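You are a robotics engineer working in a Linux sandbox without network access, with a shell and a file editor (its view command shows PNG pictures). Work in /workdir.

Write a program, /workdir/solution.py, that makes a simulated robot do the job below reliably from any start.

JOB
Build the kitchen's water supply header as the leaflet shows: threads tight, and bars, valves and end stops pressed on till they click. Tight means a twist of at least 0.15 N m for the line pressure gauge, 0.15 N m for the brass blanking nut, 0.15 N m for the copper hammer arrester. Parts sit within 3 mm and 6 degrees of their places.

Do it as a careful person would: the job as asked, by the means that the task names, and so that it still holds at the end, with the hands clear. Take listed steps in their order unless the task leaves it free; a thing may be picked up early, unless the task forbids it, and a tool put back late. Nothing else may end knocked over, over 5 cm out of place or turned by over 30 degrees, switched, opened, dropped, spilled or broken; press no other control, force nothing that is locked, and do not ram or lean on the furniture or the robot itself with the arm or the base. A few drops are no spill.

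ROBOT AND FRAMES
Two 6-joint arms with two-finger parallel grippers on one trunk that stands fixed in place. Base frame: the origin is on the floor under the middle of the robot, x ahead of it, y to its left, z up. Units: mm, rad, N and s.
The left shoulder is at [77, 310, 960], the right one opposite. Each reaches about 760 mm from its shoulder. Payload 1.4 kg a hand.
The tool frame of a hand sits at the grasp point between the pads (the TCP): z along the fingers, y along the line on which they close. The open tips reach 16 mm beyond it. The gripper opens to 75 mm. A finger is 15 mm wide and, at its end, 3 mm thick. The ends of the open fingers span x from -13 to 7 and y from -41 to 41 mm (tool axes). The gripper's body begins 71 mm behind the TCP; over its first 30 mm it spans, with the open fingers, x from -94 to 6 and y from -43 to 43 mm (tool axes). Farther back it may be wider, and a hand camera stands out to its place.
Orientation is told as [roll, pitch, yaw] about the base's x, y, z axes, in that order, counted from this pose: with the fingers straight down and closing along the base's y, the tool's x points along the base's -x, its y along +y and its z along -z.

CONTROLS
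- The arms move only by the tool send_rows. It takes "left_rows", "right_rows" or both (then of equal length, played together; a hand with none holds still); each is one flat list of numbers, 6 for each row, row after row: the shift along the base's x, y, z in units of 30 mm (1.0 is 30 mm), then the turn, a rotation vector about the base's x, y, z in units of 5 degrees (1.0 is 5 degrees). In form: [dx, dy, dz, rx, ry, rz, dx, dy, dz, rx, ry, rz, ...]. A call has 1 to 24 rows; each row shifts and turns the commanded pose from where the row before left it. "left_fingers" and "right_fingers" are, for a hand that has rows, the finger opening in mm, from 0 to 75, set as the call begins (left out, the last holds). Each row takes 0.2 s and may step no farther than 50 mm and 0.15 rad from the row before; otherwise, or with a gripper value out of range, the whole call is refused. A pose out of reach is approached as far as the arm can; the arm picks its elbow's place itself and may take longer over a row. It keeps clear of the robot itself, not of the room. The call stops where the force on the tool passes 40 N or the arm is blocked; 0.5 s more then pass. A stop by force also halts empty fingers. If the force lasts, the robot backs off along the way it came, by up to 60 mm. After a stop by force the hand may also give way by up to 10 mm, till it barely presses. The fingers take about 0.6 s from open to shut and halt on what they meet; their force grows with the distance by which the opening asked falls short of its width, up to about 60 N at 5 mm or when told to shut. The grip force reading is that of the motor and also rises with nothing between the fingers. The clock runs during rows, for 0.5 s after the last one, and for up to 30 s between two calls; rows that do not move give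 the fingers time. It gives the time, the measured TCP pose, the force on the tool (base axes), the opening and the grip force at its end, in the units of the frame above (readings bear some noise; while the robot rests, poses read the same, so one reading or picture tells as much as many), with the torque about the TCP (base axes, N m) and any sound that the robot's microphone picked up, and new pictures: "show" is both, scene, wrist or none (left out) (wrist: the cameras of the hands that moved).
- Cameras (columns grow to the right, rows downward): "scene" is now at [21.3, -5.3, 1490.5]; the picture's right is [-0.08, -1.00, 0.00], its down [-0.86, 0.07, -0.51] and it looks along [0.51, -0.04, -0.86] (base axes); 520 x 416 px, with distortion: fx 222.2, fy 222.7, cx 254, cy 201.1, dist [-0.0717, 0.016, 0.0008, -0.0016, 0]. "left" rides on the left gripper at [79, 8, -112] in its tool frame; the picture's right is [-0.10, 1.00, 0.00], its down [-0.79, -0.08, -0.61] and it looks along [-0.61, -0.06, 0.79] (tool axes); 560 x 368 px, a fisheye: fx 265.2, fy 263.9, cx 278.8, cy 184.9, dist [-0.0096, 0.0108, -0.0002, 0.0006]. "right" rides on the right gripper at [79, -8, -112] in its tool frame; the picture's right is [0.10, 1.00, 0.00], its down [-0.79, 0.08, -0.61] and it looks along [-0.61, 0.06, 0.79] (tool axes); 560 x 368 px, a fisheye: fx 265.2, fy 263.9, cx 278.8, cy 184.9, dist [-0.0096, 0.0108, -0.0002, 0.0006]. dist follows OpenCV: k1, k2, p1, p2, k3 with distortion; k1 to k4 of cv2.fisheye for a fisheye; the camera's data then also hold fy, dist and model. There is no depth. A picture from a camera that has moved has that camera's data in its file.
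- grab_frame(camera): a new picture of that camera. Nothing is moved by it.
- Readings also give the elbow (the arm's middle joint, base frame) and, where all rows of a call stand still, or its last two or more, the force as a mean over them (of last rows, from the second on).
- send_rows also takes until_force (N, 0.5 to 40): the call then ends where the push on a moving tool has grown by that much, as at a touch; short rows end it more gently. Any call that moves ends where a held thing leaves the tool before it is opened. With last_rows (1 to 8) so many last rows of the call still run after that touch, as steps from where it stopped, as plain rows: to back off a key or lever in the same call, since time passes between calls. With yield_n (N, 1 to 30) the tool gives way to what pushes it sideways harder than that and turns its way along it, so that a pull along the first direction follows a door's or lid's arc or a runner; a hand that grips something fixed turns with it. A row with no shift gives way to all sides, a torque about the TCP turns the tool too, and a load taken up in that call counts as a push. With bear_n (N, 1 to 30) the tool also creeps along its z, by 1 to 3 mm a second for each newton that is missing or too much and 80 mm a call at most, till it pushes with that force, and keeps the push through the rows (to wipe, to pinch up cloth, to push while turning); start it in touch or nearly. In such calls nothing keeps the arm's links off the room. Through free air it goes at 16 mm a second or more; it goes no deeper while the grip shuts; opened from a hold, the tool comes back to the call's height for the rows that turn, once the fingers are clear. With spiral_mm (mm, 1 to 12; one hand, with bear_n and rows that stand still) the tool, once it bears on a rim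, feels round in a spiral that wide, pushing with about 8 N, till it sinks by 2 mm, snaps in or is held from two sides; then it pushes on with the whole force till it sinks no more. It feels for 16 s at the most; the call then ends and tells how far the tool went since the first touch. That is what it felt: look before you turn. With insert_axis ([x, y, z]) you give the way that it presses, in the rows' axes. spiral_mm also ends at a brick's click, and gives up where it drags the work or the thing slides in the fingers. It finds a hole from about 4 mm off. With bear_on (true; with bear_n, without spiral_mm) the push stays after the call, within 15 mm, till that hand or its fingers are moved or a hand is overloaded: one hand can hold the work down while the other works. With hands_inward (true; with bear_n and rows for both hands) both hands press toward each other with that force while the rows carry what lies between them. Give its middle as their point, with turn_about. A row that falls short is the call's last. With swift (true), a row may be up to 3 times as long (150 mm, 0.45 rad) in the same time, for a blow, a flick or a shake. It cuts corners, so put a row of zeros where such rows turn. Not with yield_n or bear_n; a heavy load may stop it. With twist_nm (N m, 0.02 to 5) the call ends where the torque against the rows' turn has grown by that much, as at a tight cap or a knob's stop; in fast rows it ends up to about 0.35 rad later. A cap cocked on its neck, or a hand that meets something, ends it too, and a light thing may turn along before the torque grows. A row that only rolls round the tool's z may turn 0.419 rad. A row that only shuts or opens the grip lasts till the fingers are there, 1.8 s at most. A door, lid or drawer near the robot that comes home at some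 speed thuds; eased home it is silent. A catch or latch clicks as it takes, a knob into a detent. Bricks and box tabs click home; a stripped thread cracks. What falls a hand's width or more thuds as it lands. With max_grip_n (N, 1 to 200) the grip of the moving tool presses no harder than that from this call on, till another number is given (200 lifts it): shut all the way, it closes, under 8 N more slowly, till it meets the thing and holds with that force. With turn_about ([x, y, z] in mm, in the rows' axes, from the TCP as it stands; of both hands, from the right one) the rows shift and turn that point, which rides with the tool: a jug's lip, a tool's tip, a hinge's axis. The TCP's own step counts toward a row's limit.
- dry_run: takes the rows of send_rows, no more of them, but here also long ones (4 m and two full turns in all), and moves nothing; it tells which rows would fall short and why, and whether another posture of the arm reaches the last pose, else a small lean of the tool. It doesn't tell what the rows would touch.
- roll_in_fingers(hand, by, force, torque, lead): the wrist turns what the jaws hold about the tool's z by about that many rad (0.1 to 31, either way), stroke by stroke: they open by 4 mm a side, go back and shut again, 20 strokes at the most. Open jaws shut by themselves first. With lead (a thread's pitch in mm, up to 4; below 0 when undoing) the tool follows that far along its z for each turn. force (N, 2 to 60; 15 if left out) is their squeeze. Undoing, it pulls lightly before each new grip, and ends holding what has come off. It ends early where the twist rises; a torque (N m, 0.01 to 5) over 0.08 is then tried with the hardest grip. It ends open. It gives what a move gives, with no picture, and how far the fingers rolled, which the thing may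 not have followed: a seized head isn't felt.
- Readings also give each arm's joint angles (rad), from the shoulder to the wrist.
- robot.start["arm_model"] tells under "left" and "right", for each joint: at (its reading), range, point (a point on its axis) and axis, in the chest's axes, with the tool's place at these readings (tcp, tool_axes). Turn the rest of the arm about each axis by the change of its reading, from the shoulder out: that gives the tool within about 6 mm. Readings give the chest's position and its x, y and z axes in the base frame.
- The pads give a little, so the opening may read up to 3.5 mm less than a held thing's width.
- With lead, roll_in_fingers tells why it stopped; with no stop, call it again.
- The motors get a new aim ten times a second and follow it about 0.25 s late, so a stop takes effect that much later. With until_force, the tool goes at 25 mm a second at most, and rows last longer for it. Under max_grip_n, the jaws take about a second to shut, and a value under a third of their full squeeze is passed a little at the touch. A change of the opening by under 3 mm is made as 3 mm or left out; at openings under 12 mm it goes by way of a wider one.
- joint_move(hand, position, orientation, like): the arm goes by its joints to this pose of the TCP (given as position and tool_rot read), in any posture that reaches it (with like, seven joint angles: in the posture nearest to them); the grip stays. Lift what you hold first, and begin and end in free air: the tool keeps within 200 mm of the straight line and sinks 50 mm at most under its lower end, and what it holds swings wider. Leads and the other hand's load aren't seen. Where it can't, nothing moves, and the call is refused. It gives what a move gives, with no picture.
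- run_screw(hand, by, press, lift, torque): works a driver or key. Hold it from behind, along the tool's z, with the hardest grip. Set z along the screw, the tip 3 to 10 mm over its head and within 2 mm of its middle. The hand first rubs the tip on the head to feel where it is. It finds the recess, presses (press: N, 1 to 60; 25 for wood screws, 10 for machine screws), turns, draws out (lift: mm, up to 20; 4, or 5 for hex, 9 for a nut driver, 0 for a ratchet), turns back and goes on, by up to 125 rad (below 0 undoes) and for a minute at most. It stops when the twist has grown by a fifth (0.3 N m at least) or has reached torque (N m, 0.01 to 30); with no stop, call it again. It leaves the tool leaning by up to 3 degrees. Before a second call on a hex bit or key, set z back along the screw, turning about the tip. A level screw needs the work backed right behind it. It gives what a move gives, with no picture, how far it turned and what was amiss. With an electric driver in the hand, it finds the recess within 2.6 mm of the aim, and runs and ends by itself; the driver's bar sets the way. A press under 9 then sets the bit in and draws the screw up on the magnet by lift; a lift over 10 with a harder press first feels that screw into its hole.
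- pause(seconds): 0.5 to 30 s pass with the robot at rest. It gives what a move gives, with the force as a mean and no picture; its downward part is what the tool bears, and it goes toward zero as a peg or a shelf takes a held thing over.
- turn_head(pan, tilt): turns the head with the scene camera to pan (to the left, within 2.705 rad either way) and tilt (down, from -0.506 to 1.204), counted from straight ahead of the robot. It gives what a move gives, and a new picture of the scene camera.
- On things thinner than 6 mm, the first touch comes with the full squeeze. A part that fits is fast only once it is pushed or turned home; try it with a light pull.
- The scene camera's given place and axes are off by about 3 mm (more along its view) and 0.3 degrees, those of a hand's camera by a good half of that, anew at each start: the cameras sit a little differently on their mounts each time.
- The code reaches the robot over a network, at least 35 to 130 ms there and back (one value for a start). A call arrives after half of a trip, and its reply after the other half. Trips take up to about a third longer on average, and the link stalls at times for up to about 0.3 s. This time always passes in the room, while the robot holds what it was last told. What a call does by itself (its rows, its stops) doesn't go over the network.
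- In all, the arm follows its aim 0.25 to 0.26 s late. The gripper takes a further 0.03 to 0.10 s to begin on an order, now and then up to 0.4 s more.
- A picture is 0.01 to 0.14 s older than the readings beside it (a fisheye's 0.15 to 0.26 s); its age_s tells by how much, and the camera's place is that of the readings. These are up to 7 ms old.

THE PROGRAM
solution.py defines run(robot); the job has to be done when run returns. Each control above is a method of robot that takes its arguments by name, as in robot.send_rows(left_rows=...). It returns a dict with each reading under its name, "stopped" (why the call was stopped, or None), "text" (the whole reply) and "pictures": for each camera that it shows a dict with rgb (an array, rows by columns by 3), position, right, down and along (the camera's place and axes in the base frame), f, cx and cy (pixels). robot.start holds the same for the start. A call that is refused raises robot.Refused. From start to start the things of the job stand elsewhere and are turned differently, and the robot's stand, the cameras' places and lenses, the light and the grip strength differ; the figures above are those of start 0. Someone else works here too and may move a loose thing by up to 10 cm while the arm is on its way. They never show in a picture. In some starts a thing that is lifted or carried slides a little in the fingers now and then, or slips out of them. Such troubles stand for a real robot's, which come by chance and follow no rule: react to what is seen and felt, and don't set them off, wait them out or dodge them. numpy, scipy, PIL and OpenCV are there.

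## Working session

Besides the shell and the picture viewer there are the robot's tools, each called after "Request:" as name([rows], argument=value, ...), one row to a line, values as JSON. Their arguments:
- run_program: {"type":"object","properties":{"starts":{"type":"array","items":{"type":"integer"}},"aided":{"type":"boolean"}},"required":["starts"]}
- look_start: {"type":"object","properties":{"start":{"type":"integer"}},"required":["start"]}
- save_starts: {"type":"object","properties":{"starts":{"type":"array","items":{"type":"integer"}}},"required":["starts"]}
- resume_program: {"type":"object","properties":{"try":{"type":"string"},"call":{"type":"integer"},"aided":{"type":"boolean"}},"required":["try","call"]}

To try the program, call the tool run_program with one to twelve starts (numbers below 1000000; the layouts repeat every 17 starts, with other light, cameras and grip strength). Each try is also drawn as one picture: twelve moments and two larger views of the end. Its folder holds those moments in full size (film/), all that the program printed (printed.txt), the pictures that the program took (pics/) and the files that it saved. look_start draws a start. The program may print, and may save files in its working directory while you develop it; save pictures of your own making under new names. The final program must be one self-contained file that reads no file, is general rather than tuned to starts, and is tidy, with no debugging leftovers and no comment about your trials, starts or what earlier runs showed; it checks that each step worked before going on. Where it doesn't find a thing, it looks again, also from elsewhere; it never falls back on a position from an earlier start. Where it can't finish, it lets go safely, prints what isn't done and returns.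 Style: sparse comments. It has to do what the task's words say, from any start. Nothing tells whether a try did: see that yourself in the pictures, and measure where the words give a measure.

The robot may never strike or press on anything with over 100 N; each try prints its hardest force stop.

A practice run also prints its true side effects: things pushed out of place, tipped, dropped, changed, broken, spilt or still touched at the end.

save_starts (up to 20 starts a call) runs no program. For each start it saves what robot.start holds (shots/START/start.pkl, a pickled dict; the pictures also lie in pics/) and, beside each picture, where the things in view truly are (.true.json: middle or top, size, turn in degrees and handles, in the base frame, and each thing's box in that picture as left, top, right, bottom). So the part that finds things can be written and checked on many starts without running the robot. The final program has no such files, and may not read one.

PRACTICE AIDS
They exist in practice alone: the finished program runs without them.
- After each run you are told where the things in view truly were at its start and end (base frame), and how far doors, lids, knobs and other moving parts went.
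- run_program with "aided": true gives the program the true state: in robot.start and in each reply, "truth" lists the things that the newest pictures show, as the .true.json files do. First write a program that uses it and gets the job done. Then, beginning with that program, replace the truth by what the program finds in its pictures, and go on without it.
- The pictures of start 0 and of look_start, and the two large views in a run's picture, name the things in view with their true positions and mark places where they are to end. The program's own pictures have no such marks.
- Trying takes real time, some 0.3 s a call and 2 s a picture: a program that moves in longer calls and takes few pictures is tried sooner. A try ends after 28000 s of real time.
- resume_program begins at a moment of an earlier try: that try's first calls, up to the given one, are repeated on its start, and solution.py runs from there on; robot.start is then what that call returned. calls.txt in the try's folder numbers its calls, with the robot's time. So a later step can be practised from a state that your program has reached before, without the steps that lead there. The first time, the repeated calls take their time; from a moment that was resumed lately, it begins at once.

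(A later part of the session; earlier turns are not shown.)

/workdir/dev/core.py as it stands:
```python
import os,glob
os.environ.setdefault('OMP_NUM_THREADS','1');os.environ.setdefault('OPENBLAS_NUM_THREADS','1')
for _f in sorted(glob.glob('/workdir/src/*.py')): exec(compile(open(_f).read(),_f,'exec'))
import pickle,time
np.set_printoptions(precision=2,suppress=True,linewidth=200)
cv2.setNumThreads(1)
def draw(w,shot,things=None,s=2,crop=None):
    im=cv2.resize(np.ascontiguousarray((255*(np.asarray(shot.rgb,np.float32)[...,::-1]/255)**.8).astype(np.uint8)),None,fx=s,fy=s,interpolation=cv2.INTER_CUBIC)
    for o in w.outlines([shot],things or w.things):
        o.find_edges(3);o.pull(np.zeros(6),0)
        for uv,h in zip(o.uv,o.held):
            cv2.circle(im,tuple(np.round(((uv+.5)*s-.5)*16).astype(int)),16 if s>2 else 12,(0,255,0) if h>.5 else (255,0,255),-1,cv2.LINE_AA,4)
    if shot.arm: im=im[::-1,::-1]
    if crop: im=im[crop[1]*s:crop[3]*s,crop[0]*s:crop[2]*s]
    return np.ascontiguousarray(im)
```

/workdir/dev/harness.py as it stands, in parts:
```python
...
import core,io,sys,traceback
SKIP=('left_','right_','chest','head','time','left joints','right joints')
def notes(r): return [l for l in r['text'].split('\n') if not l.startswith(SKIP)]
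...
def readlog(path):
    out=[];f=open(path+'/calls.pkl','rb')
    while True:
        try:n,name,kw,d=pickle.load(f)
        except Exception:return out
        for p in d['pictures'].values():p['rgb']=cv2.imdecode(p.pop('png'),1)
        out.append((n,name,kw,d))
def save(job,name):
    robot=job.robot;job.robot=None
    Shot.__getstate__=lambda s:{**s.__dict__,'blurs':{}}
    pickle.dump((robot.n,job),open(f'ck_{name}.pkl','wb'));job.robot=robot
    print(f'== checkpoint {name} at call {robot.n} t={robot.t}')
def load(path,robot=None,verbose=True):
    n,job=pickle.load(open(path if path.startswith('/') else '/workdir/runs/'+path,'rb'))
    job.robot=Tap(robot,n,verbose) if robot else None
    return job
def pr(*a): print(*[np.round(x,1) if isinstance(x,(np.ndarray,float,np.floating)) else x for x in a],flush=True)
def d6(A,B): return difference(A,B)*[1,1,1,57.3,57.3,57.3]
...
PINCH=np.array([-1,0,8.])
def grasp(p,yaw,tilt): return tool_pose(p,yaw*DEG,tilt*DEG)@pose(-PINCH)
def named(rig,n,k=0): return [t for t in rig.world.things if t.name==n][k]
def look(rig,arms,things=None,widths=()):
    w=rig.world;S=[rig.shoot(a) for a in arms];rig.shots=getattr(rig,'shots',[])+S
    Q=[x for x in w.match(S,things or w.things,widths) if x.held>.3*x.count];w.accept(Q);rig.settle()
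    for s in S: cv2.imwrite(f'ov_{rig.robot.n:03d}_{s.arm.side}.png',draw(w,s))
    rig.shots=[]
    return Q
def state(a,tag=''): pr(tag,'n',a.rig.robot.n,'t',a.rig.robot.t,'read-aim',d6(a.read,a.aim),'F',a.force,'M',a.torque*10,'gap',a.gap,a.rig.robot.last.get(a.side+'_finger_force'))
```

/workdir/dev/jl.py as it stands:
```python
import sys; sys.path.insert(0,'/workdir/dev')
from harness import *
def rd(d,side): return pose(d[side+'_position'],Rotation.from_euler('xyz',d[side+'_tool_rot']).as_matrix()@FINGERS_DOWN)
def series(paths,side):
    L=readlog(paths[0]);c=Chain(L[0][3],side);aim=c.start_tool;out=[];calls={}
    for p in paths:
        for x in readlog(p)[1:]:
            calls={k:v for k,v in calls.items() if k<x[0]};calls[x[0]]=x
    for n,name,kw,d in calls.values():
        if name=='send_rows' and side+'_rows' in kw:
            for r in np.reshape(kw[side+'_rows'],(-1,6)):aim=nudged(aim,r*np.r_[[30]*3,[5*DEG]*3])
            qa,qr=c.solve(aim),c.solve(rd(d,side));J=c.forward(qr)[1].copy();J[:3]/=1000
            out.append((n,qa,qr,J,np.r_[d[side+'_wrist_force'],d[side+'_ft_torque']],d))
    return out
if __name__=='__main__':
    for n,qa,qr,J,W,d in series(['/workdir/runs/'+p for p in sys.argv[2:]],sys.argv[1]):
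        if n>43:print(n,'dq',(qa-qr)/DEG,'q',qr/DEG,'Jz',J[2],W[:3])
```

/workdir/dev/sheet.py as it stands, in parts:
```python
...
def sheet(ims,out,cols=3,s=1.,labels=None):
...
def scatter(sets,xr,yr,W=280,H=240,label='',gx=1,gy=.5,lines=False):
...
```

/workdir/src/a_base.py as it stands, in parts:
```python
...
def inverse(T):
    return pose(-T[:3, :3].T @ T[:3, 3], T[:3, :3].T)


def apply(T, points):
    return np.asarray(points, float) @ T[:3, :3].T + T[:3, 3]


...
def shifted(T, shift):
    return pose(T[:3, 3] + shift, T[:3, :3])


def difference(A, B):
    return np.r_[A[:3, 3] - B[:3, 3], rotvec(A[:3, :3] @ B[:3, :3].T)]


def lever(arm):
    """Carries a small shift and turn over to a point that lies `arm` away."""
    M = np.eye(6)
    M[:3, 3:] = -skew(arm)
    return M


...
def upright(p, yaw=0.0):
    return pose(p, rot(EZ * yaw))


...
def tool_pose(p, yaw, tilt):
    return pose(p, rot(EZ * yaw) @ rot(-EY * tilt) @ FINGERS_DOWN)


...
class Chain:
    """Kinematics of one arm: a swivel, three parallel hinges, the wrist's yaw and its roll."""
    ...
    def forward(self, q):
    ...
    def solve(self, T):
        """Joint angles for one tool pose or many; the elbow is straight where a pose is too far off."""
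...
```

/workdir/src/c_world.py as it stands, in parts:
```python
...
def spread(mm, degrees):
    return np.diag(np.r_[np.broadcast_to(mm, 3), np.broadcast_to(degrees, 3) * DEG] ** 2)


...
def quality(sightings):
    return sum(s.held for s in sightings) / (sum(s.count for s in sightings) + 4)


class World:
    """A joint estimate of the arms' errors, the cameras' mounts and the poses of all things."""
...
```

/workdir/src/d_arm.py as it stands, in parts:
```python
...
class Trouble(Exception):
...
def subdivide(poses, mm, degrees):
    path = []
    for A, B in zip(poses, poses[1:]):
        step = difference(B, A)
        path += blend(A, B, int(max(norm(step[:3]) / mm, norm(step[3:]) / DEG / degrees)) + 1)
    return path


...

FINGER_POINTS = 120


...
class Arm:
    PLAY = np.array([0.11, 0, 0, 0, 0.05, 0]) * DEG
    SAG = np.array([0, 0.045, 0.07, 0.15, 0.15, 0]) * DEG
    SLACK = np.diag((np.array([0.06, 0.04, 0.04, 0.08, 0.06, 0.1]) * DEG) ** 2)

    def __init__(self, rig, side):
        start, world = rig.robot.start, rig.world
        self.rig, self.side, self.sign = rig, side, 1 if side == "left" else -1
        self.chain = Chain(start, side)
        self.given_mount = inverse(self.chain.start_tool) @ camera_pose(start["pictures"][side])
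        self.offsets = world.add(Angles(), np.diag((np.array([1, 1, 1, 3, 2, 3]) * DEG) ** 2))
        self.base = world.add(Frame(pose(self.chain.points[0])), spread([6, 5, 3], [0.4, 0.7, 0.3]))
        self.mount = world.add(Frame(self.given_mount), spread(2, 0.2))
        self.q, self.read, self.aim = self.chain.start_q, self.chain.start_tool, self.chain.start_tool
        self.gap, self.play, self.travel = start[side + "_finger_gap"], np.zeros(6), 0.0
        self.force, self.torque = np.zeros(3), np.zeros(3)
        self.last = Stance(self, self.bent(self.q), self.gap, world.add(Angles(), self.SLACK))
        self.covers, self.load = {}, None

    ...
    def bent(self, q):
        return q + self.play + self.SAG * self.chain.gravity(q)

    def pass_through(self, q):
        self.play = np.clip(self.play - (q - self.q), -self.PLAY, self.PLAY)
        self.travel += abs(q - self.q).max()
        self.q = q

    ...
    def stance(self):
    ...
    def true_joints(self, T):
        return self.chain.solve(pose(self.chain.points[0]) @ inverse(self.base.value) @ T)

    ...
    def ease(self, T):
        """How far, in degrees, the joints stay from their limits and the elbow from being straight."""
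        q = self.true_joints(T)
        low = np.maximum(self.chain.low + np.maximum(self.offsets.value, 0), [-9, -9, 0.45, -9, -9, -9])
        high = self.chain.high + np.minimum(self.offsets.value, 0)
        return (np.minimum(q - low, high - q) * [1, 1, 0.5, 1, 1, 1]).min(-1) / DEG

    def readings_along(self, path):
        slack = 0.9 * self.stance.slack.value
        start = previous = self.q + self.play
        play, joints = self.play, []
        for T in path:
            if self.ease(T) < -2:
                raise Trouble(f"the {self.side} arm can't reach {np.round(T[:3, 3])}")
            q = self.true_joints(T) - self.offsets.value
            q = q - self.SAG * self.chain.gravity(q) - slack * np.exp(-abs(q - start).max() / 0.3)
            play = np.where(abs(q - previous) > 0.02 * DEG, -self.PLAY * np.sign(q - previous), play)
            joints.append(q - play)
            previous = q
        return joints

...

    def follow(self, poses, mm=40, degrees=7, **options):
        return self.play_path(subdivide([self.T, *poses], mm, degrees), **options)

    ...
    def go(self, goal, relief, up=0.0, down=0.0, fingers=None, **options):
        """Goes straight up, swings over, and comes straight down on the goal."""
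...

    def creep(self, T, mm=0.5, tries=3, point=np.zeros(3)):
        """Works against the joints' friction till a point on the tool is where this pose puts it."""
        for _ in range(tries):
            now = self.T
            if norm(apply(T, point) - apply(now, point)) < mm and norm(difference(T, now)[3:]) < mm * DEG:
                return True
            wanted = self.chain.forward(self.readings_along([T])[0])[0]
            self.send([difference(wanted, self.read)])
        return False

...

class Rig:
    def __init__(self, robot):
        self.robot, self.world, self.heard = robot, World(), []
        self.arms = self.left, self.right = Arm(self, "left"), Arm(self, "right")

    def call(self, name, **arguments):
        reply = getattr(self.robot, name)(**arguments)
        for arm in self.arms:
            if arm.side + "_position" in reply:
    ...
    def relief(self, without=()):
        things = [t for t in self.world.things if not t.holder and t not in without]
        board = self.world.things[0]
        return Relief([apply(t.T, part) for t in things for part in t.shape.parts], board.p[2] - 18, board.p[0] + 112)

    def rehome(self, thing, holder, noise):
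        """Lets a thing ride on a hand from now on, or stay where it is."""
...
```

View /workdir/v/a.png

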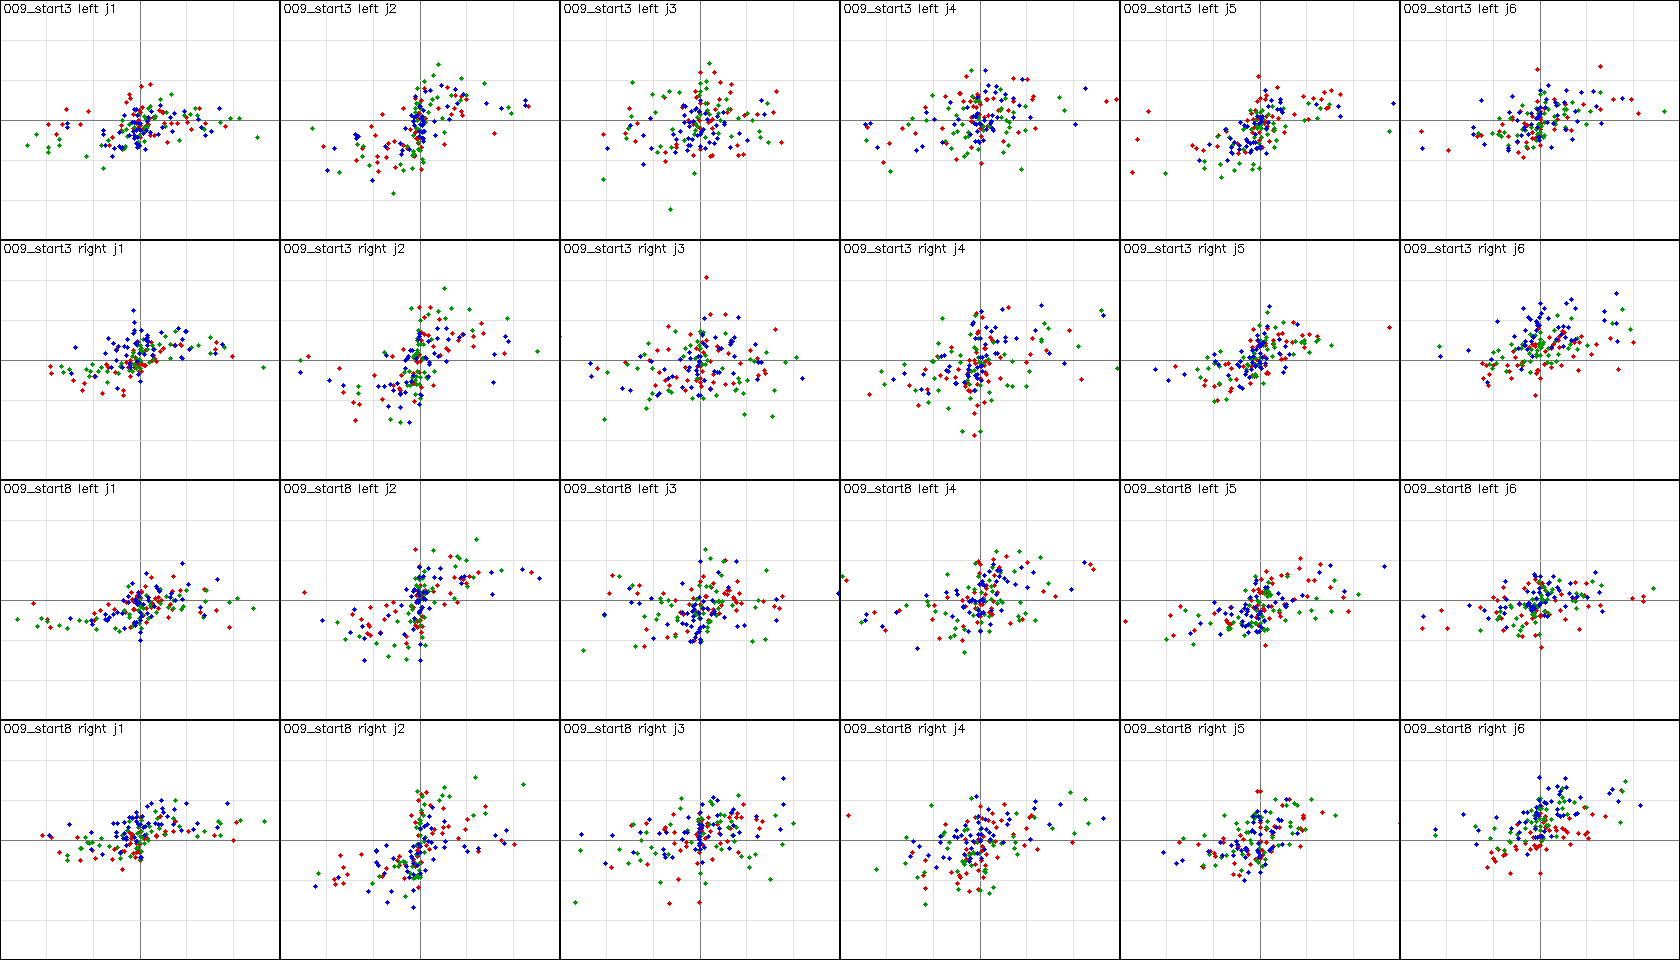

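```bash
cd /workdir; cat > /tmp/a.py <<'E'
import sys; sys.path.insert(0,'/workdir/dev')
from jl import *
from sheet import *
ims=[]
for run in ('009_start3','009_start8'):
  for side in ('left','right'):
    S=series(['/workdir/runs/'+run],side);qa=np.array([s[1] for s in S])/DEG;qp=np.array([s[2] for s in S])/DEG
    qr=np.array([np.array(s[5][side+'_joint angles'])[Chain.JOINTS] for s in S])/DEG
    c=Chain(readlog('/workdir/runs/'+run)[0][3],side)
    dd=np.array([d6(c.forward(a*DEG)[0],c.forward(b*DEG)[0]) for a,b in zip(qp,qr)])
    print('pose-joint',(qp-qr).mean(0),(qp-qr).std(0),dd.mean(0),dd.std(0))
    mv=np.diff(qr,axis=0,prepend=qr[:1]);e=qa-qr
    for j in range(6): ims.append(scatter([(mv[k*51+1:k*51+51,j],e[k*51+1:k*51+51,j]) for k in range(3)],(-3,3),(-1.5,1.5),label=f'{run} {side} j{j+1}'))
    ec=np.array([d6(c.forward(a*DEG)[0],c.forward(b*DEG)[0]) for a,b in zip(qa,qp)]);print('cart',ec.mean(0),ec.std(0))
    if run=='009_start3' and side=='left':
        for i in range(52,80):print(np.diff(qa,axis=0)[i-1],mv[i],e[i],ec[i])
sheet(ims,'/workdir/v/a.png',6)
E
python3 /tmp/a.py
```

```text
pose-joint [ 0.02 -0.01 -0.02  0.02  0.01  0.02] [0.04 0.05 0.06 0.06 0.06 0.05] [ 0.01 -0.09  0.15  0.   -0.01  0.  ] [0.24 0.29 0.3  0.05 0.07 0.06]
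cart [ 0.23  0.25  0.75 -0.09 -0.11  0.02] [1.18 1.37 2.33 0.24 0.34 0.26]
[ 0.26 -0.27 -0.82 -0.32  0.03 -0.92] [ 0.23 -0.11 -0.69 -0.4   0.11 -0.8 ] [ 0.02 -0.24  0.37 -0.42 -0.13 -0.19] [-0.16 -0.48  0.58  0.02 -0.29 -0.24]
[-0.  0.  0.  0. -0. -0.] [-0.11  0.    0.   -0.17 -0.11  0.  ] [ 0.13 -0.24  0.37 -0.24 -0.02 -0.19] [-0.96 -0.48  0.58  0.06 -0.12 -0.23]
[ 0.25 -1.21 -0.52  0.63  1.51  0.49] [ 0.4  -0.57 -0.29  0.52  1.32  0.29] [-0.02 -0.87  0.14 -0.13  0.18  0.02] [-0.02  0.3   7.84 -0.21 -0.87  0.09]
[-2.38  0.31 -1.99  0.14  1.11 -0.3 ] [-2.01 -0.23 -1.6   0.    0.97 -0.06] [-0.39 -0.33 -0.25  0.01  0.31 -0.23] [ 2.04  4.43  4.85  0.15 -0.58  0.43]
[-0.98  1.    0.15  4.28  2.42 -0.2 ] [-0.8   0.34 -0.29  4.47  2.92 -0.29] [-0.57  0.32  0.19 -0.18 -0.19 -0.14] [ 0.97  5.49 -4.15  0.09  0.29  0.41]
[ 0.29  0.56  0.75 -0.62 -0.54  0.21] [ 0.    0.29  0.86 -0.46 -0.23  0.  ] [-0.28  0.6   0.07 -0.35 -0.5   0.07] [ 1.    0.87 -5.   -0.32  0.38 -0.08]
[ 0.65 -0.56 -0.37 -1.24 -1.23 -0.31] [ 0.29  0.   -0.06 -1.55 -1.15  0.  ] [ 0.09  0.04 -0.24 -0.04 -0.58 -0.24] [ 0.49 -2.26  0.41 -0.28 -0.04 -0.62]
[-0.22 -1.64  0.64  0.88 -0.57  1.14] [ 0.11 -1.2   0.57  0.63 -0.52  0.74] [-0.24 -0.39 -0.17  0.21 -0.64  0.16] [ 0.35  0.64  3.65 -0.56 -0.13 -0.13]
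[-0.42  1.75 -0.96  0.28 -2.05  0.83] [-0.29  0.92 -0.8   0.52 -2.12  1.03] [-0.37  0.44 -0.33 -0.03 -0.57 -0.04] [ 1.72  1.09 -2.7  -0.32  0.3  -0.18]
[-1.69 -0.84  1.45 -0.43  0.65 -0.44] [-1.72 -0.11  1.09 -0.4   0.23 -0.29] [-0.34 -0.28  0.03 -0.06 -0.15 -0.19] [ 0.61  2.93  2.47 -0.01 -0.21  0.2 ]
[-1.99 -1.42 -0.09 -0.49 -0.73 -0.8 ] [-2.06 -1.2   0.23 -0.52 -0.34 -0.92] [-0.27 -0.5  -0.29 -0.03 -0.54 -0.08] [ 1.52  1.32  5.88 -0.43 -0.63 -0.23]
[-0.  0.  0.  0.  0.  0.] [0.06 0.   0.   0.   0.   0.  ] [-0.33 -0.5  -0.29 -0.03 -0.54 -0.08] [ 1.42  1.32  6.08 -0.44 -0.69 -0.23]
[ 1.35 -0.46  0.56 -0.62  0.31  0.82] [ 0.92 -0.4   0.29 -0.4   0.    0.57] [ 0.11 -0.56 -0.01 -0.25 -0.23  0.17] [ 0.33 -1.65  5.66 -0.47 -0.66 -0.21]
[ 1.27  0.83  0.62 -0.5  -0.1  -0.28] [ 1.2   0.17  0.17 -0.4  -0.06  0.  ] [ 0.17  0.1   0.44 -0.35 -0.27 -0.11] [-1.14 -1.97 -3.21 -0.    0.2  -0.55]
[ 0.53  0.23 -0.21 -0.11  0.01  0.31] [ 0.57 -0.06  0.11 -0.52  0.06  0.11] [ 0.13  0.39  0.11  0.05 -0.32  0.08] [-1.18 -1.39 -4.59 -0.06  0.63 -0.19]
[-0.37 -0.27  0.46 -2.71  0.05  0.18] [-0.17  0.06  0.23 -2.01 -0.06  0.11] [-0.06  0.06  0.35 -0.65 -0.21  0.15] [ 0.43 -0.02 -1.34 -0.23 -0.17  0.04]
[ 2.01 -0.41 -1.38  0.9   0.57 -0.76] [ 1.89  0.   -1.49  0.8   0.4  -0.29] [ 0.06 -0.35  0.46 -0.55 -0.04 -0.32] [-0.01 -0.12  1.84  0.06 -0.51 -0.27]
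[ 0.07  1.67  0.1   0.58 -0.83 -0.74] [ 0.23  1.03  0.46  0.   -0.52 -0.8 ] [-0.1   0.28  0.1   0.02 -0.35 -0.25] [-0.57  0.27 -4.16  0.1   0.46 -0.28]
[ 0.68  0.68  0.11 -0.48 -0.66  0.54] [ 0.8   0.69  0.11 -0.17 -0.63  0.17] [-0.22  0.28  0.1  -0.29 -0.38  0.11] [ 0.43  0.84 -3.26 -0.28  0.32 -0.14]
[ 0.21 -0.83  0.73  1.35 -1.01  0.01] [ 0.06 -0.17  0.8   0.86 -0.8   0.11] [-0.07 -0.39  0.02  0.2  -0.59  0.01] [-0.58 -0.45  2.93 -0.48 -0.04 -0.42]
[-0.23 -0.01  1.11 -1.32 -0.39  1.67] [-0.29  0.    1.32 -1.2  -0.69  1.38] [-0.01 -0.4  -0.18  0.09 -0.29  0.31] [ 0.58 -1.03  4.42 -0.55 -0.4   0.07]
[ 0.  0.  0.  0.  0. -0.] [ 0.11 -0.11  0.    0.    0.    0.  ] [-0.12 -0.28 -0.18  0.09 -0.29  0.31] [ 0.68 -0.23  4.12 -0.55 -0.39  0.13]
[ 0.79  2.22  0.78 -2.61  0.67 -1.82] [ 0.4   1.38  0.57 -2.29  0.23 -1.26] [ 0.27  0.56  0.02 -0.23  0.14 -0.25] [-0.67 -1.74 -4.43  0.34  0.24 -0.23]
[ 1.02  0.66 -1.44  0.49 -1.58 -0.32] [ 1.38  0.92 -0.92 -0.06 -1.03 -0.34] [-0.09  0.3  -0.5   0.32 -0.41 -0.22] [ 0.64 -0.51 -0.35 -0.04  0.17 -0.53]
[ 2.26 -1.02  6.06  0.33 -0.17  1.04] [ 2.12 -0.11  5.61  0.46 -0.17  0.74] [ 0.06 -0.61 -0.05  0.19 -0.4   0.08] [-0.07 -1.45  5.27 -0.53 -0.32 -0.19]
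[-2.76 -1.8  -2.79  0.68  0.56  0.32] [-2.41 -2.29 -2.18  0.52  0.29  0.46] [-0.29 -0.12 -0.66  0.36 -0.13 -0.06] [ 3.03  1.77  5.04 -0.18 -0.42  0.15]
[-0.19  0.69 -0.21  0.43  0.16  0.53] [-0.29  0.11 -0.52  0.69 -0.11  0.11] [-0.2   0.46 -0.36  0.1   0.15  0.35] [ 1.35  0.98 -2.29 -0.11  0.25  0.45]
[-1.82  0.61 -1.41 -0.82  0.84 -0.95] [-1.83  0.29 -0.52 -1.09  1.03 -0.57] [-0.18  0.79 -1.25  0.38 -0.04 -0.02] [ 4.16  1.02  0.42 -0.06 -0.11  0.25]
pose-joint [-0.02 -0.01 -0.01  0.02 -0.01 -0.01] [0.04 0.05 0.07 0.07 0.05 0.06] [-0.01 -0.13  0.13  0.   -0.   -0.  ] [0.25 0.29 0.3  0.04 0.07 0.07]
cart [ 0.42  0.34  0.47  0.05 -0.11 -0.14] [1.19 1.2  2.28 0.23 0.37 0.23]
pose-joint [ 0.04 -0.03  0.03  0.01  0.01  0.03] [0.04 0.05 0.07 0.07 0.06 0.05] [-0.14 -0.21  0.05 -0.   -0.    0.  ] [0.27 0.25 0.34 0.05 0.07 0.06]
cart [ 0.53  0.42  0.69 -0.05 -0.11  0.02] [1.19 1.23 2.17 0.22 0.38 0.25]
pose-joint [-0.03 -0.04  0.03  0.01 -0.02 -0.03] [0.04 0.05 0.06 0.07 0.06 0.05] [-0.14 -0.22  0.08  0.   -0.   -0.  ] [0.22 0.28 0.31 0.05 0.06 0.05]
cart [-0.07  0.56  0.35  0.09 -0.08 -0.12] [1.19 1.26 2.24 0.25 0.38 0.23]
```

View /workdir/v/a.png

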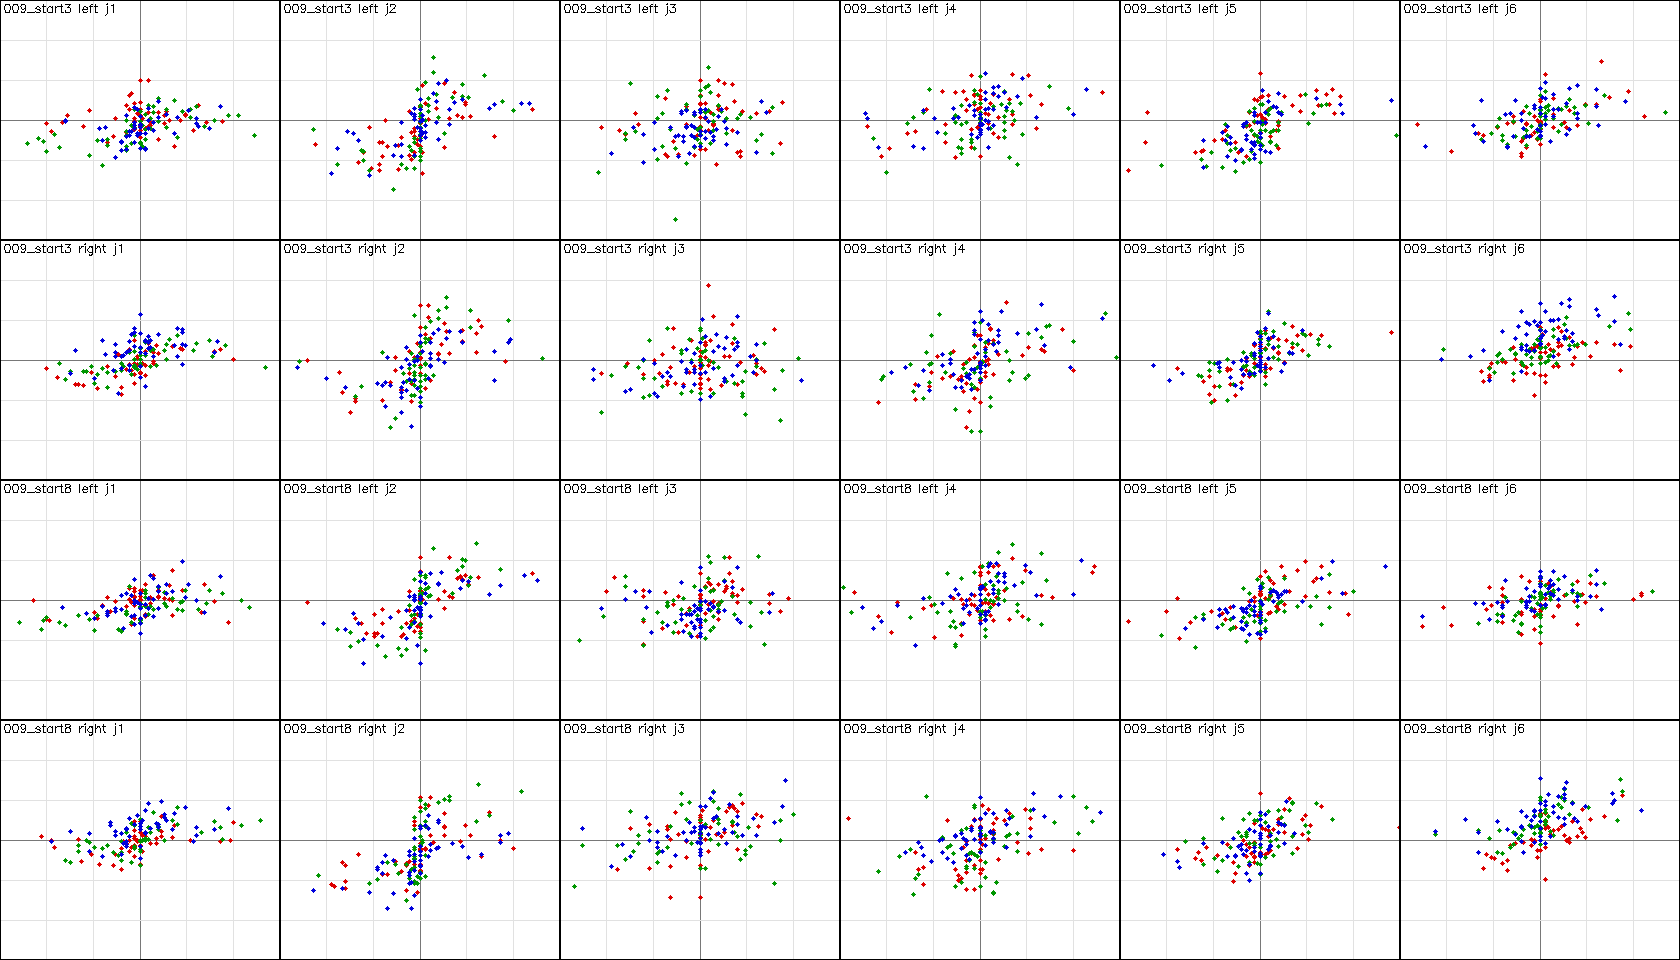

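```bash
cd /workdir; cat > /tmp/a.py <<'E'
import sys; sys.path.insert(0,'/workdir/dev')
from jl import *
from sheet import *
from scipy.optimize import minimize
ims=[]
for run in ('009_start3','009_start8'):
  for side in ('left','right'):
    S=series(['/workdir/runs/'+run],side);qa=np.array([s[1] for s in S])/DEG;qr=np.array([s[2] for s in S])/DEG
    L=readlog('/workdir/runs/'+run);c=Chain(L[0][3],side);nrow=np.array([len(x[2]['left_rows'])//6 for x in L[1:]])
    R=np.zeros_like(qa);out=[]
    for k in range(3):
        sl=slice(k*51+1,k*51+51);prev=qr[k*51:k*51+50];o=[]
        for j in range(6):
            def res(p): return qr[sl,j]-np.clip(prev[:,j],qa[sl,j]-p[1]-abs(p[0]),qa[sl,j]-p[1]+abs(p[0]))
            p=minimize(lambda p:(res(p)**2).sum(),[.25,0],method='Nelder-Mead').x;R[sl,j]=res(p);o.append((abs(p[0]),p[1],res(p).std()))
        print(run,side,k,'f',np.array(o)[:,0],'bias',np.array(o)[:,1],'sd',np.array(o)[:,2])
        J=c.forward(qr[k*51+1]*DEG)[1];E=R[sl]*DEG@J.T*[1,1,1,57,57,57];print('    cart sd',E.std(0),'by rows',[np.round(E[nrow[sl]==n,:3].std(),2) for n in (1,2,3,6)])
    print(np.corrcoef(R.T)[1:4,1:4].ravel(),[round(np.corrcoef(R[1:,j],R[:-1,j])[0,1],2) for j in range(6)])
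    e=qa-qr
    if side=='left':
      for j in range(6): ims.append(scatter([(np.arange(len(e)),R[:,j])],(0,153),(-1,1),label=f'{run} {side} j{j+1}',gx=51,lines=True,W=560))
sheet(ims,'/workdir/v/a.png',3)
E
python3 /tmp/a.py
```

```text
009_start3 left 0 f [0.08 0.27 0.15 0.22 0.26 0.18] bias [-0.02 -0.11 -0.04 -0.01 -0.04 -0.01] sd [0.15 0.16 0.25 0.21 0.16 0.17]
    cart sd [0.81 0.74 0.93 0.12 0.17 0.15] by rows [np.float64(0.85), np.float64(0.8), np.float64(0.81), np.float64(0.85)]
009_start3 left 1 f [0.16 0.39 0.14 0.1  0.24 0.13] bias [-0.13 -0.09 -0.01 -0.05 -0.22 -0.01] sd [0.13 0.16 0.3  0.24 0.16 0.12]
    cart sd [0.77 1.09 1.26 0.1  0.15 0.14] by rows [np.float64(1.44), np.float64(0.98), np.float64(0.85), np.float64(1.1)]
009_start3 left 2 f [0.12 0.28 0.09 0.2  0.25 0.15] bias [-0.12 -0.05 -0.14  0.06 -0.06  0.02] sd [0.12 0.14 0.18 0.17 0.11 0.18]
    cart sd [0.84 0.59 0.76 0.1  0.17 0.16] by rows [np.float64(0.49), np.float64(0.79), np.float64(0.6), np.float64(0.89)]
[ 1.   -0.59  0.29 -0.59  1.   -0.72  0.29 -0.72  1.  ] [np.float64(0.11), np.float64(0.2), np.float64(0.19), np.float64(0.09), np.float64(0.05), np.float64(0.1)]
009_start3 right 0 f [0.14 0.32 0.15 0.28 0.23 0.15] bias [-0.02 -0.   -0.   -0.04  0.02  0.02] sd [0.12 0.18 0.25 0.22 0.13 0.13]
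    cart sd [0.85 0.67 0.94 0.1  0.23 0.15] by rows [np.float64(0.87), np.float64(0.84), np.float64(0.76), np.float64(0.81)]
009_start3 right 1 f [0.13 0.43 0.08 0.18 0.2  0.12] bias [ 0.01  0.11 -0.14 -0.05  0.05  0.16] sd [0.09 0.17 0.29 0.29 0.14 0.14]
    cart sd [0.64 0.85 1.38 0.15 0.18 0.14] by rows [np.float64(1.13), np.float64(0.99), np.float64(0.93), np.float64(1.02)]
009_start3 right 2 f [0.12 0.28 0.17 0.27 0.17 0.18] bias [ 0.13 -0.08 -0.06  0.07  0.06  0.3 ] sd [0.15 0.18 0.19 0.15 0.15 0.18]
    cart sd [0.8  0.69 0.72 0.14 0.14 0.16] by rows [np.float64(0.75), np.float64(0.81), np.float64(0.63), np.float64(0.77)]
[ 1.   -0.6   0.37 -0.6   1.   -0.74  0.37 -0.74  1.  ] [np.float64(-0.04), np.float64(0.0), np.float64(0.09), np.float64(0.01), np.float64(0.01), np.float64(0.05)]
009_start8 left 0 f [0.08 0.27 0.1  0.2  0.21 0.13] bias [-0.07 -0.01 -0.06  0.04 -0.06 -0.1 ] sd [0.13 0.15 0.2  0.2  0.16 0.18]
    cart sd [0.72 0.68 0.77 0.12 0.16 0.18] by rows [np.float64(0.78), np.float64(0.65), np.float64(0.63), np.float64(0.83)]
009_start8 left 1 f [0.13 0.45 0.12 0.2  0.18 0.16] bias [-0.15 -0.06 -0.07 -0.02 -0.15 -0.06] sd [0.09 0.15 0.25 0.25 0.14 0.1 ]
    cart sd [0.73 0.73 1.16 0.12 0.19 0.13] by rows [np.float64(0.87), np.float64(1.03), np.float64(0.58), np.float64(0.84)]
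009_start8 left 2 f [0.17 0.35 0.14 0.2  0.18 0.12] bias [-0.08 -0.06 -0.15  0.05 -0.06  0.03] sd [0.13 0.14 0.2  0.15 0.13 0.13]
    cart sd [0.85 0.62 0.77 0.13 0.17 0.14] by rows [np.float64(0.5), np.float64(0.83), np.float64(0.74), np.float64(0.77)]
[ 1.   -0.58  0.28 -0.58  1.   -0.66  0.28 -0.66  1.  ] [np.float64(-0.02), np.float64(0.06), np.float64(0.16), np.float64(0.07), np.float64(-0.02), np.float64(0.17)]
009_start8 right 0 f [0.12 0.3  0.17 0.24 0.22 0.18] bias [ 0.   -0.06  0.03 -0.05  0.04  0.02] sd [0.11 0.16 0.21 0.21 0.15 0.14]
    cart sd [0.68 0.54 0.98 0.13 0.2  0.13] by rows [np.float64(0.76), np.float64(0.72), np.float64(0.83), np.float64(0.72)]
009_start8 right 1 f [0.15 0.48 0.16 0.22 0.17 0.2 ] bias [ 0.06  0.06 -0.04 -0.07  0.07  0.26] sd [0.1  0.1  0.25 0.24 0.18 0.12]
    cart sd [0.6  0.93 1.36 0.12 0.17 0.15] by rows [np.float64(1.13), np.float64(0.96), np.float64(1.0), np.float64(0.97)]
009_start8 right 2 f [0.14 0.24 0.16 0.17 0.21 0.19] bias [ 0.16 -0.2   0.11  0.07  0.02  0.32] sd [0.13 0.17 0.17 0.14 0.14 0.13]
    cart sd [0.68 0.57 0.59 0.13 0.15 0.11] by rows [np.float64(0.68), np.float64(0.75), np.float64(0.57), np.float64(0.51)]
[ 1.   -0.46  0.28 -0.46  1.   -0.73  0.28 -0.73  1.  ] [np.float64(0.16), np.float64(-0.03), np.float64(0.17), np.float64(0.05), np.float64(-0.05), np.float64(0.1)]
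```

```bash
cd /workdir
python3 - <<'E'
s=open('src/d_arm.py').read()
a=s.index("    def readings_along");b=s.index("    def follow")
s=s[:a]+'''    def torques(self, J, T, wrench):
        """What the motors add to carry the load and to put out a force and twist at its axis."""
        point = apply(T, self.load.frame.value[:3, 3] if self.load else self.contact)
        W = wrench + np.r_[0, 0, WEIGHTS[self.load.kind] if self.load else 0, 0, 0, 0]
        return (lever(point - T[:3, 3]) @ J).T @ (W * [1e-3, 1e-3, 1e-3, 1, 1, 1])

    def orders(self, path, wrenches):
        """For each true pose: the readings there, the orders that hold it, and the width of friction's band."""
        slack = 0.9 * self.stance.slack.value
        start = previous = self.true_joints(self.T)
        play, rows = self.play, []
        for T, wrench in zip(path, wrenches):
            if self.ease(T) < -2:
                raise Trouble(f"the {self.side} arm can't reach {np.round(T[:3, 3])}")
            q = self.true_joints(T)
            gravity, motor = self.chain.gravity(q), self.torques(self.chain.forward(q)[1], T, wrench)
            play = np.clip(play - (q - previous), -self.PLAY, self.PLAY)
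            read = q - self.offsets.value - self.SAG * (gravity - motor) - play - slack * np.exp(-abs(q - start).max() / 0.3)
            rows.append((read, read + motor / self.STIFFNESS, self.FRICTION + 0.04 * abs(gravity - motor) * DEG * [0, 1, 0.5, 1, 0, 0]))
            previous = q
        return np.swapaxes(rows, 0, 1)

    def send(self, joints, rest=0, fingers=None, **options):
        """Plays these orders for the joints, one a row."""
        aims = [self.aim]
        for q in joints:
            aims += subdivide([aims[-1], self.chain.forward(q)[0]], 49, 8.5)
        steps = [difference(B, A) for A, B in zip(aims, aims[1:])] + [np.zeros(6)] * rest
        if fingers is not None:
            options[self.side + "_fingers"] = float(np.clip(fingers, 0, 75))
        for first in range(0, len(steps), 24):
            rows = np.array(steps[first:first + 24]) / np.r_[[30] * 3, [5 * DEG] * 3]
            self.aim = aims[min(first + 24, len(aims) - 1)]
            reply = self.rig.call("send_rows", **{self.side + "_rows": rows.ravel().tolist()}, **options)
            if reply["stopped"]:
                self.aim = self.read
                break
        return reply

    def play_path(self, path, wrenches=None, **options):
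        """Takes the tool through these true poses, one a row."""
        wrenches = np.zeros((len(path), 6)) if wrenches is None else wrenches
        reads, holds, bands = self.orders(path, wrenches)
        lead, joints = self.lead, []
        for read, before, hold, band in zip(reads, [self.q, *reads], holds, bands):
            lead = np.clip(lead + (read - before) / (0.1 * DEG), -1, 1)
            joints.append(hold + lead * band)
        for q in reads[:-1]:
            self.pass_through(q)
        self.lead, self.wrench = lead, wrenches[-1]
        reply = self.send(joints, **options)
        self.rig.log.append((self.side, self.rig.robot.n, lead, reads[-1] - self.q, reads[-1]-reads[max(len(reads)-2,0)], bands[-1], self.load and self.load.kind, wrenches[-1]))
        return reply

'''+s[b:]
a=s.index("    def creep");b=s.index("class Rig")
s=s[:a]+'''    def creep(self, T, mm=0.7, tries=4, point=np.zeros(3)):
        """Works against the joints' friction till a point on the tool is where this pose puts it."""
        for attempt in range(tries + 1):
            miss = (apply(T, point) - apply(self.T, point)) * [1, 1, 0.5]
            if norm(miss) < mm * (1 + 0.15 * attempt) and norm(difference(T, self.T)[3:]) < 0.8 * DEG:
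                return True
            if attempt < tries:
                read, hold, band = self.orders([T], np.zeros((1, 6)))[:, 0]
                error, strain = read - self.q, self.chain.solve(self.aim) - self.q - (hold - read)
                way = np.sign(error)
                self.lead = np.clip(error / (0.1 * DEG), -1, 1)
                self.send([hold + self.lead * np.maximum(band, way * strain)])
        return False

    def push(self, T, wrench, rows=4, **options):
        wrenches = np.linspace(self.wrench, np.r_[wrench, 0, 0, 0][:6], rows + 1)[1:]
        return self.play_path([T] * rows, wrenches, **options)

    def set_fingers(self, gap, **options):
        return self.send([], 1, gap, **options)


'''+s[b:]
s=s.replace('''    SLACK = np''','''    STIFFNESS = np.array([80, 80, 80, 10, 10, 10])
    FRICTION = np.array([0.13, 0.08, 0.14, 0.21, 0.21, 0.16]) * DEG
    SLACK = np''')
s=s.replace('''        return q + self.play + self.SAG * self.chain.gravity(q)''','''        strain = self.chain.solve(self.aim) - q
        strain -= np.clip(strain, -0.4 * DEG, 0.4 * DEG)
        return q + self.play + self.SAG * (self.chain.gravity(q) - self.STIFFNESS * strain)''')
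s=s.replace("self.covers, self.load = {}, None","self.covers, self.load, self.lead, self.wrench, self.contact = {}, None, np.zeros(6), np.zeros(6), np.zeros(3)")
s=s.replace("self.robot, self.world, self.heard = robot, World(), []","self.robot, self.world, self.heard, self.log = robot, World(), [], []")
s=s.replace("FINGER_POINTS = 120","FINGER_POINTS = 120\nWEIGHTS = dict(bar=2.3, nut=0.5, gauge=0.8, arrester=1.0, valve=0.4, pipe=0.1, stop=0.3)")
open('src/d_arm.py','w').write(s)
s=open('dev/harness.py').read()
s=s.replace("    return job\n","""    if not hasattr(job,'log'):job.log=[]
    for a in job.arms:
        for k,v in dict(lead=np.zeros(6),wrench=np.zeros(6),contact=np.zeros(3)).items():a.__dict__.setdefault(k,v)
    return job
""")
s=s.replace("'read-aim',d6(a.read,a.aim),'F',a.force,'M',a.torque*10,","'dq',(a.chain.solve(a.aim)-a.q)/DEG,'F',a.force,'M',a.torque*10,")
s=s.replace("SKIP=('left_','right_','chest','head','time','left joints','right joints')","SKIP=('left_','right_','chest','head','time','left joints','right joints','truth')")
s+='''
def inhand(rig,arms,t,goal=None,noise=None,widths=()):
    if noise: rig.rehome(t,t.holder,spread(*noise))
    f0=t.frame.value;Q=look(rig,arms,widths=widths)
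    pr('  seen',t.name,'changed',d6(t.frame.value,f0),'q',round(float(quality([q for q in Q if q.thing is t]))*100),'off',None if goal is None else d6(t.T,goal))
'''
open('dev/harness.py','w').write(s)
E
cat > solution.py <<'E'
import sys; sys.path.insert(0,'/workdir/dev')
from harness import *
def run(robot):
    rig=load('006_start3/ck_cal3.pkl',robot);w=rig.world;a=rig.left
    bar=named(rig,'red bar');board=w.things[0]
    G=grasp([-30,0,42],60,42);R=rig.relief()
    a.go(shifted(bar.T@G,EZ*35),R,down=20,fingers=40,rest=1);state(a,'hover')
    look(rig,[a]);a.follow([bar.T@G],mm=10,rest=1);pr(d6(a.T,bar.T@G));a.creep(bar.T@G);pr(d6(a.T,bar.T@G));state(a,'at')
    a.set_fingers(0);state(a,'shut')
    rig.rehome(bar,a,spread(1,[1,1,1]));T=shifted(a.T,EZ*40)
    a.follow([T],mm=10,rest=1);state(a,'lifted');pr(d6(a.T,T))
    inhand(rig,[a],bar,widths=(2,))
    goal=board.T@upright([50,0,6.8],-np.pi/2);at=lambda h:shifted(goal,EZ*h)@inverse(bar.frame.value)
    a.go(at(36),rig.relief(),up=60,down=40,rest=1);state(a,'over');pr(d6(bar.T,goal))
    b=rig.right;b.go(tool_pose((500,-150,880),35*DEG,25*DEG),rig.relief(),rest=1)
    inhand(rig,[a,b],bar,goal,(.3,.3))
    for i in range(6):
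        a.creep(at(29),mm=.1,tries=1);pr(d6(bar.T,goal))
    inhand(rig,[a,b],bar,goal,(.3,.3));a.creep(at(29));pr(d6(bar.T,goal))
    save(rig,'over')
    a.follow([at(12)],mm=2,rest=1);state(a,'12');pr(d6(bar.T,goal))
    inhand(rig,[a,b],bar,goal,(.5,2),(3,1.5))
    a.follow([at(0)],mm=2,rest=1);state(a,'0');pr(d6(bar.T,goal))
    a.push(at(0),[0,0,-4]);state(a,'4N');pr(d6(bar.T,goal))
    inhand(rig,[a,b],bar,goal,(.5,2),(3,1.5))
    save(rig,'down')
E
```

```text
(no output)
```

Request:
resume_program(try="006_start3", call=43)

```text
start 3: the program ran to its end; ended at 107 s after 34 calls; force stops 0; side effects: mf bar red is still touched; picture: runs/010_start3/film.png
truly, at the start (base frame, mm): red test pipe middle [373.0, -213.0, 787.0], turned -92.0 degrees; red test pipe middle [541.0, -220.0, 787.0], turned -92.0 degrees; blue test pipe middle [429.0, -215.0, 787.0], turned -92.0 degrees; blue test pipe middle [597.0, -222.0, 787.0], turned -92.0 degrees; blue test pipe middle [485.0, -217.0, 787.0], turned -92.0 degrees; red header bar middle [470.0, 356.0, 773.0], turned 4.0 degrees; red push-fit valve middle [370.0, -285.0, 779.0], turned -2.0 degrees; brass end stop middle [370.0, 206.0, 763.0], turned -86.0 degrees; red push-fit valve middle [538.0, -292.0, 779.0], turned -2.0 degrees; brass end stop middle [537.0, 219.0, 763.0], turned -86.0 degrees; blue header bar middle [479.0, -355.0, 773.0], turned -2.0 degrees; blue push-fit valve middle [426.0, -287.0, 779.0], turned -2.0 degrees; brass end stop middle [426.0, 211.0, 763.0], turned -86.0 degrees; blue push-fit valve middle [594.0, -294.0, 779.0], turned -2.0 degrees; brass end stop middle [593.0, 223.0, 763.0], turned -86.0 degrees; blue push-fit valve middle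 [482.0, -289.0, 779.0], turned -2.0 degrees
truly, at the end (base frame, mm): red test pipe middle [373.0, -213.0, 787.0], turned -92.0 degrees; red test pipe middle [541.0, -220.0, 787.0], turned -92.0 degrees; blue test pipe middle [429.0, -215.0, 787.0], turned -92.0 degrees; blue test pipe middle [597.0, -222.0, 787.0], turned -92.0 degrees; blue test pipe middle [485.0, -217.0, 787.0], turned -92.0 degrees; red header bar middle [588.0, 10.0, 790.0], turned -90.0 degrees; red push-fit valve middle [370.0, -285.0, 779.0], turned -2.0 degrees; brass end stop middle [370.0, 206.0, 763.0], turned -86.0 degrees; red push-fit valve middle [538.0, -292.0, 779.0], turned -2.0 degrees; brass end stop middle [537.0, 219.0, 763.0], turned -86.0 degrees; blue header bar middle [479.0, -355.0, 773.0], turned -2.0 degrees; blue push-fit valve middle [426.0, -287.0, 779.0], turned -2.0 degrees; brass end stop middle [426.0, 211.0, 763.0], turned -86.0 degrees; blue push-fit valve middle [594.0, -294.0, 779.0], turned -2.0 degrees; brass end stop middle [593.0, 223.0, 763.0], turned -86.0 degrees; blue push-fit valve middle [482.0, -289.0, 779.0], turned -2.0 degrees
hover n 44 t 68.3 dq [ 0.2  0.3 -0.1  0.1  0.4  0.3] F [-0.2  0.1  0.4] M [-0.5  0.1  0. ] gap 39.9 0.1
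[-2.4 -1.1 -1.5 -0.1  0.2  0.2]
[ 1.3 -0.6  1.2 -0.  -0.1 -0. ]
at n 50 t 73.5 dq [ 0.  -0.2 -0.1 -0.1  0.2 -0.1] F [ 0.6 -0.2  0. ] M [-0.1  0.5  0.1] gap 39.9 0.0
shut n 51 t 74.5 dq [ 0.  -0.3  0.  -0.2 -0.  -0.3] F [1.3 0.2 0.1] M [0.  0.6 0.1] gap 14.9 55.6
lifted n 52 t 76.3 dq [ 0.1 -1.6 -0.6 -1.6  0.9  0.1] F [ 0.  -0.9 -5.2] M [0.  0.3 0. ] gap 14.9 56.6
[-3.4  0.4 -3.2  0.2  1.2 -0. ]
  seen red bar changed [-1.3 -0.5 -0.2 -0.4 -1.1  0.2] q 62 off None
over n 55 t 85.7 dq [-0.  -1.2 -0.3 -3.  -0.2  0.4] F [ 0.9  0.2 -2.4] M [ 0.6  0.  -0.4] gap 14.9 55.9
[-6.6  0.9 26.3  0.8  1.5 -0.5]
  seen red bar changed [ 0.4 -0.1  0.1  0.2  0.8 -0.2] q 64 off [-6.7  0.5 25.6  1.   2.2 -0.5]
[-2.5 -0.7 23.7  0.1  0.8  0. ]
[-2.2  2.5 26.4  0.3 -0.1  0.3]
[-1.2  1.9 27.   0.5  0.6 -0.1]
[-2.   1.7 23.   0.3  0.5  0.1]
[-2.9  1.7 28.3  0.3  0.4  0.1]
[-2.4  0.7 25.9  0.2  0.5 -0.2]
  seen red bar changed [-0.3  0.   0.2  0.1 -0.5  0.1] q 64 off [-2.2  0.4 26.   0.   0.1 -0.3]
[ 0.6 -0.1 28.8  0.1  0.   0. ]
== checkpoint over at call 70 t=98.8
12 n 71 t 101.4 dq [ 0.  -0.9 -0.1 -2.3 -0.6  0.3] F [ 2.1 -0.6 -1.7] M [ 0.8  0.9 -0.3] gap 14.9 55.4
[-0.6  0.5  8.2  0.2  0.4  0.1]
  seen red bar changed [ 0.9  0.   0.   0.2  1.6 -0.1] q 67 off [-1.   0.9  7.3  0.9  1.8  0. ]
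0 n 74 t 104.9 dq [ 0.1 -1.3 -0.1 -2.7 -0.2  0.2] F [ 2.8  0.3 -2. ] M [ 0.4  2.4 -0.3] gap 14.9 56.0
[ 0.2 -0.7  3.4 -0.1  0.   0.1]
4N n 75 t 106.3 dq [-0.   1.3  0.9  1.   0.3 -0.4] F [-4.7  3.2  6.3] M [-1.6  1.7 -0.8] gap 14.9 55.9
[ 0.1 -0.7  2.   0.  -0.   0.1]
  seen red bar changed [ 0.6 -0.2 -0.4  0.3  0.6  0.1] q 66 off [-0.4 -0.4  2.7  0.1  0.5 -0. ]
== checkpoint down at call 77 t=106.3
```

```bash
cd /workdir; python3 - <<'E'
s=open('src/d_arm.py').read()
a=s.index("    def torques");b=s.index("    def orders")
s=s[:a]+'''    def torques(self, J, T, wrench):
        """What the motors add to carry the load and to put out a force and twist at the point of contact."""
        W = lever(T[:3, :3] @ self.contact).T @ (wrench * [1, 1, 1, 1000, 1000, 1000])
        if self.load:
            middle = apply(self.load.frame.value, self.load.shape.middle)
            W = W + lever(T[:3, :3] @ middle)[2] * WEIGHTS[self.load.kind]
        return J.T @ W / 1000

'''+s[b:]
s=s.replace("bar=2.3","bar=3.3")
open('src/d_arm.py','w').write(s)
E
cat > solution.py <<'E'
import sys; sys.path.insert(0,'/workdir/dev')
from harness import *
def run(robot):
    rig=load('010_start3/ck_down.pkl',robot);w=rig.world;a=rig.left;b=rig.right
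    bar=named(rig,'red bar');board=w.things[0];a.contact=PINCH
    goal=board.T@upright([50,0,6.8],-np.pi/2);at=lambda h:shifted(goal,EZ*h)@inverse(bar.frame.value)
    for F in (8,12,16,20,24,28):
        r=a.push(at(0),[0,0,-F],rows=3,rest=1);state(a,F);pr(d6(bar.T,goal))
        if notes(r):break
    inhand(rig,[a,b],bar,goal,(.5,2),(3,1.5))
    a.push(at(0),[0,0,0],rows=6);state(a,0);pr(d6(bar.T,goal))
    a.push(at(0),[0,0,3],rows=3);state(a,'pull');pr(d6(bar.T,goal))
    a.push(at(0),[0,0,-3.3],rows=3);state(a,'neutral');pr(d6(bar.T,goal))
    T=a.T;rig.rehome(bar,None,spread(.5,.5));a.wrench=np.zeros(6);a.set_fingers(36);state(a,'open');pr(d6(a.T,T))
    a.follow([shifted(T,EZ*50)],mm=12,rest=1)
    inhand(rig,[a,b],bar,goal)
    save(rig,'bar1')
E
sed -i 's/^def pr(\*a): print(\*\[np.round(x,1)/def pr(*a): print(*[np.round(x,1)/' dev/harness.py
```

```text
(no output)
```

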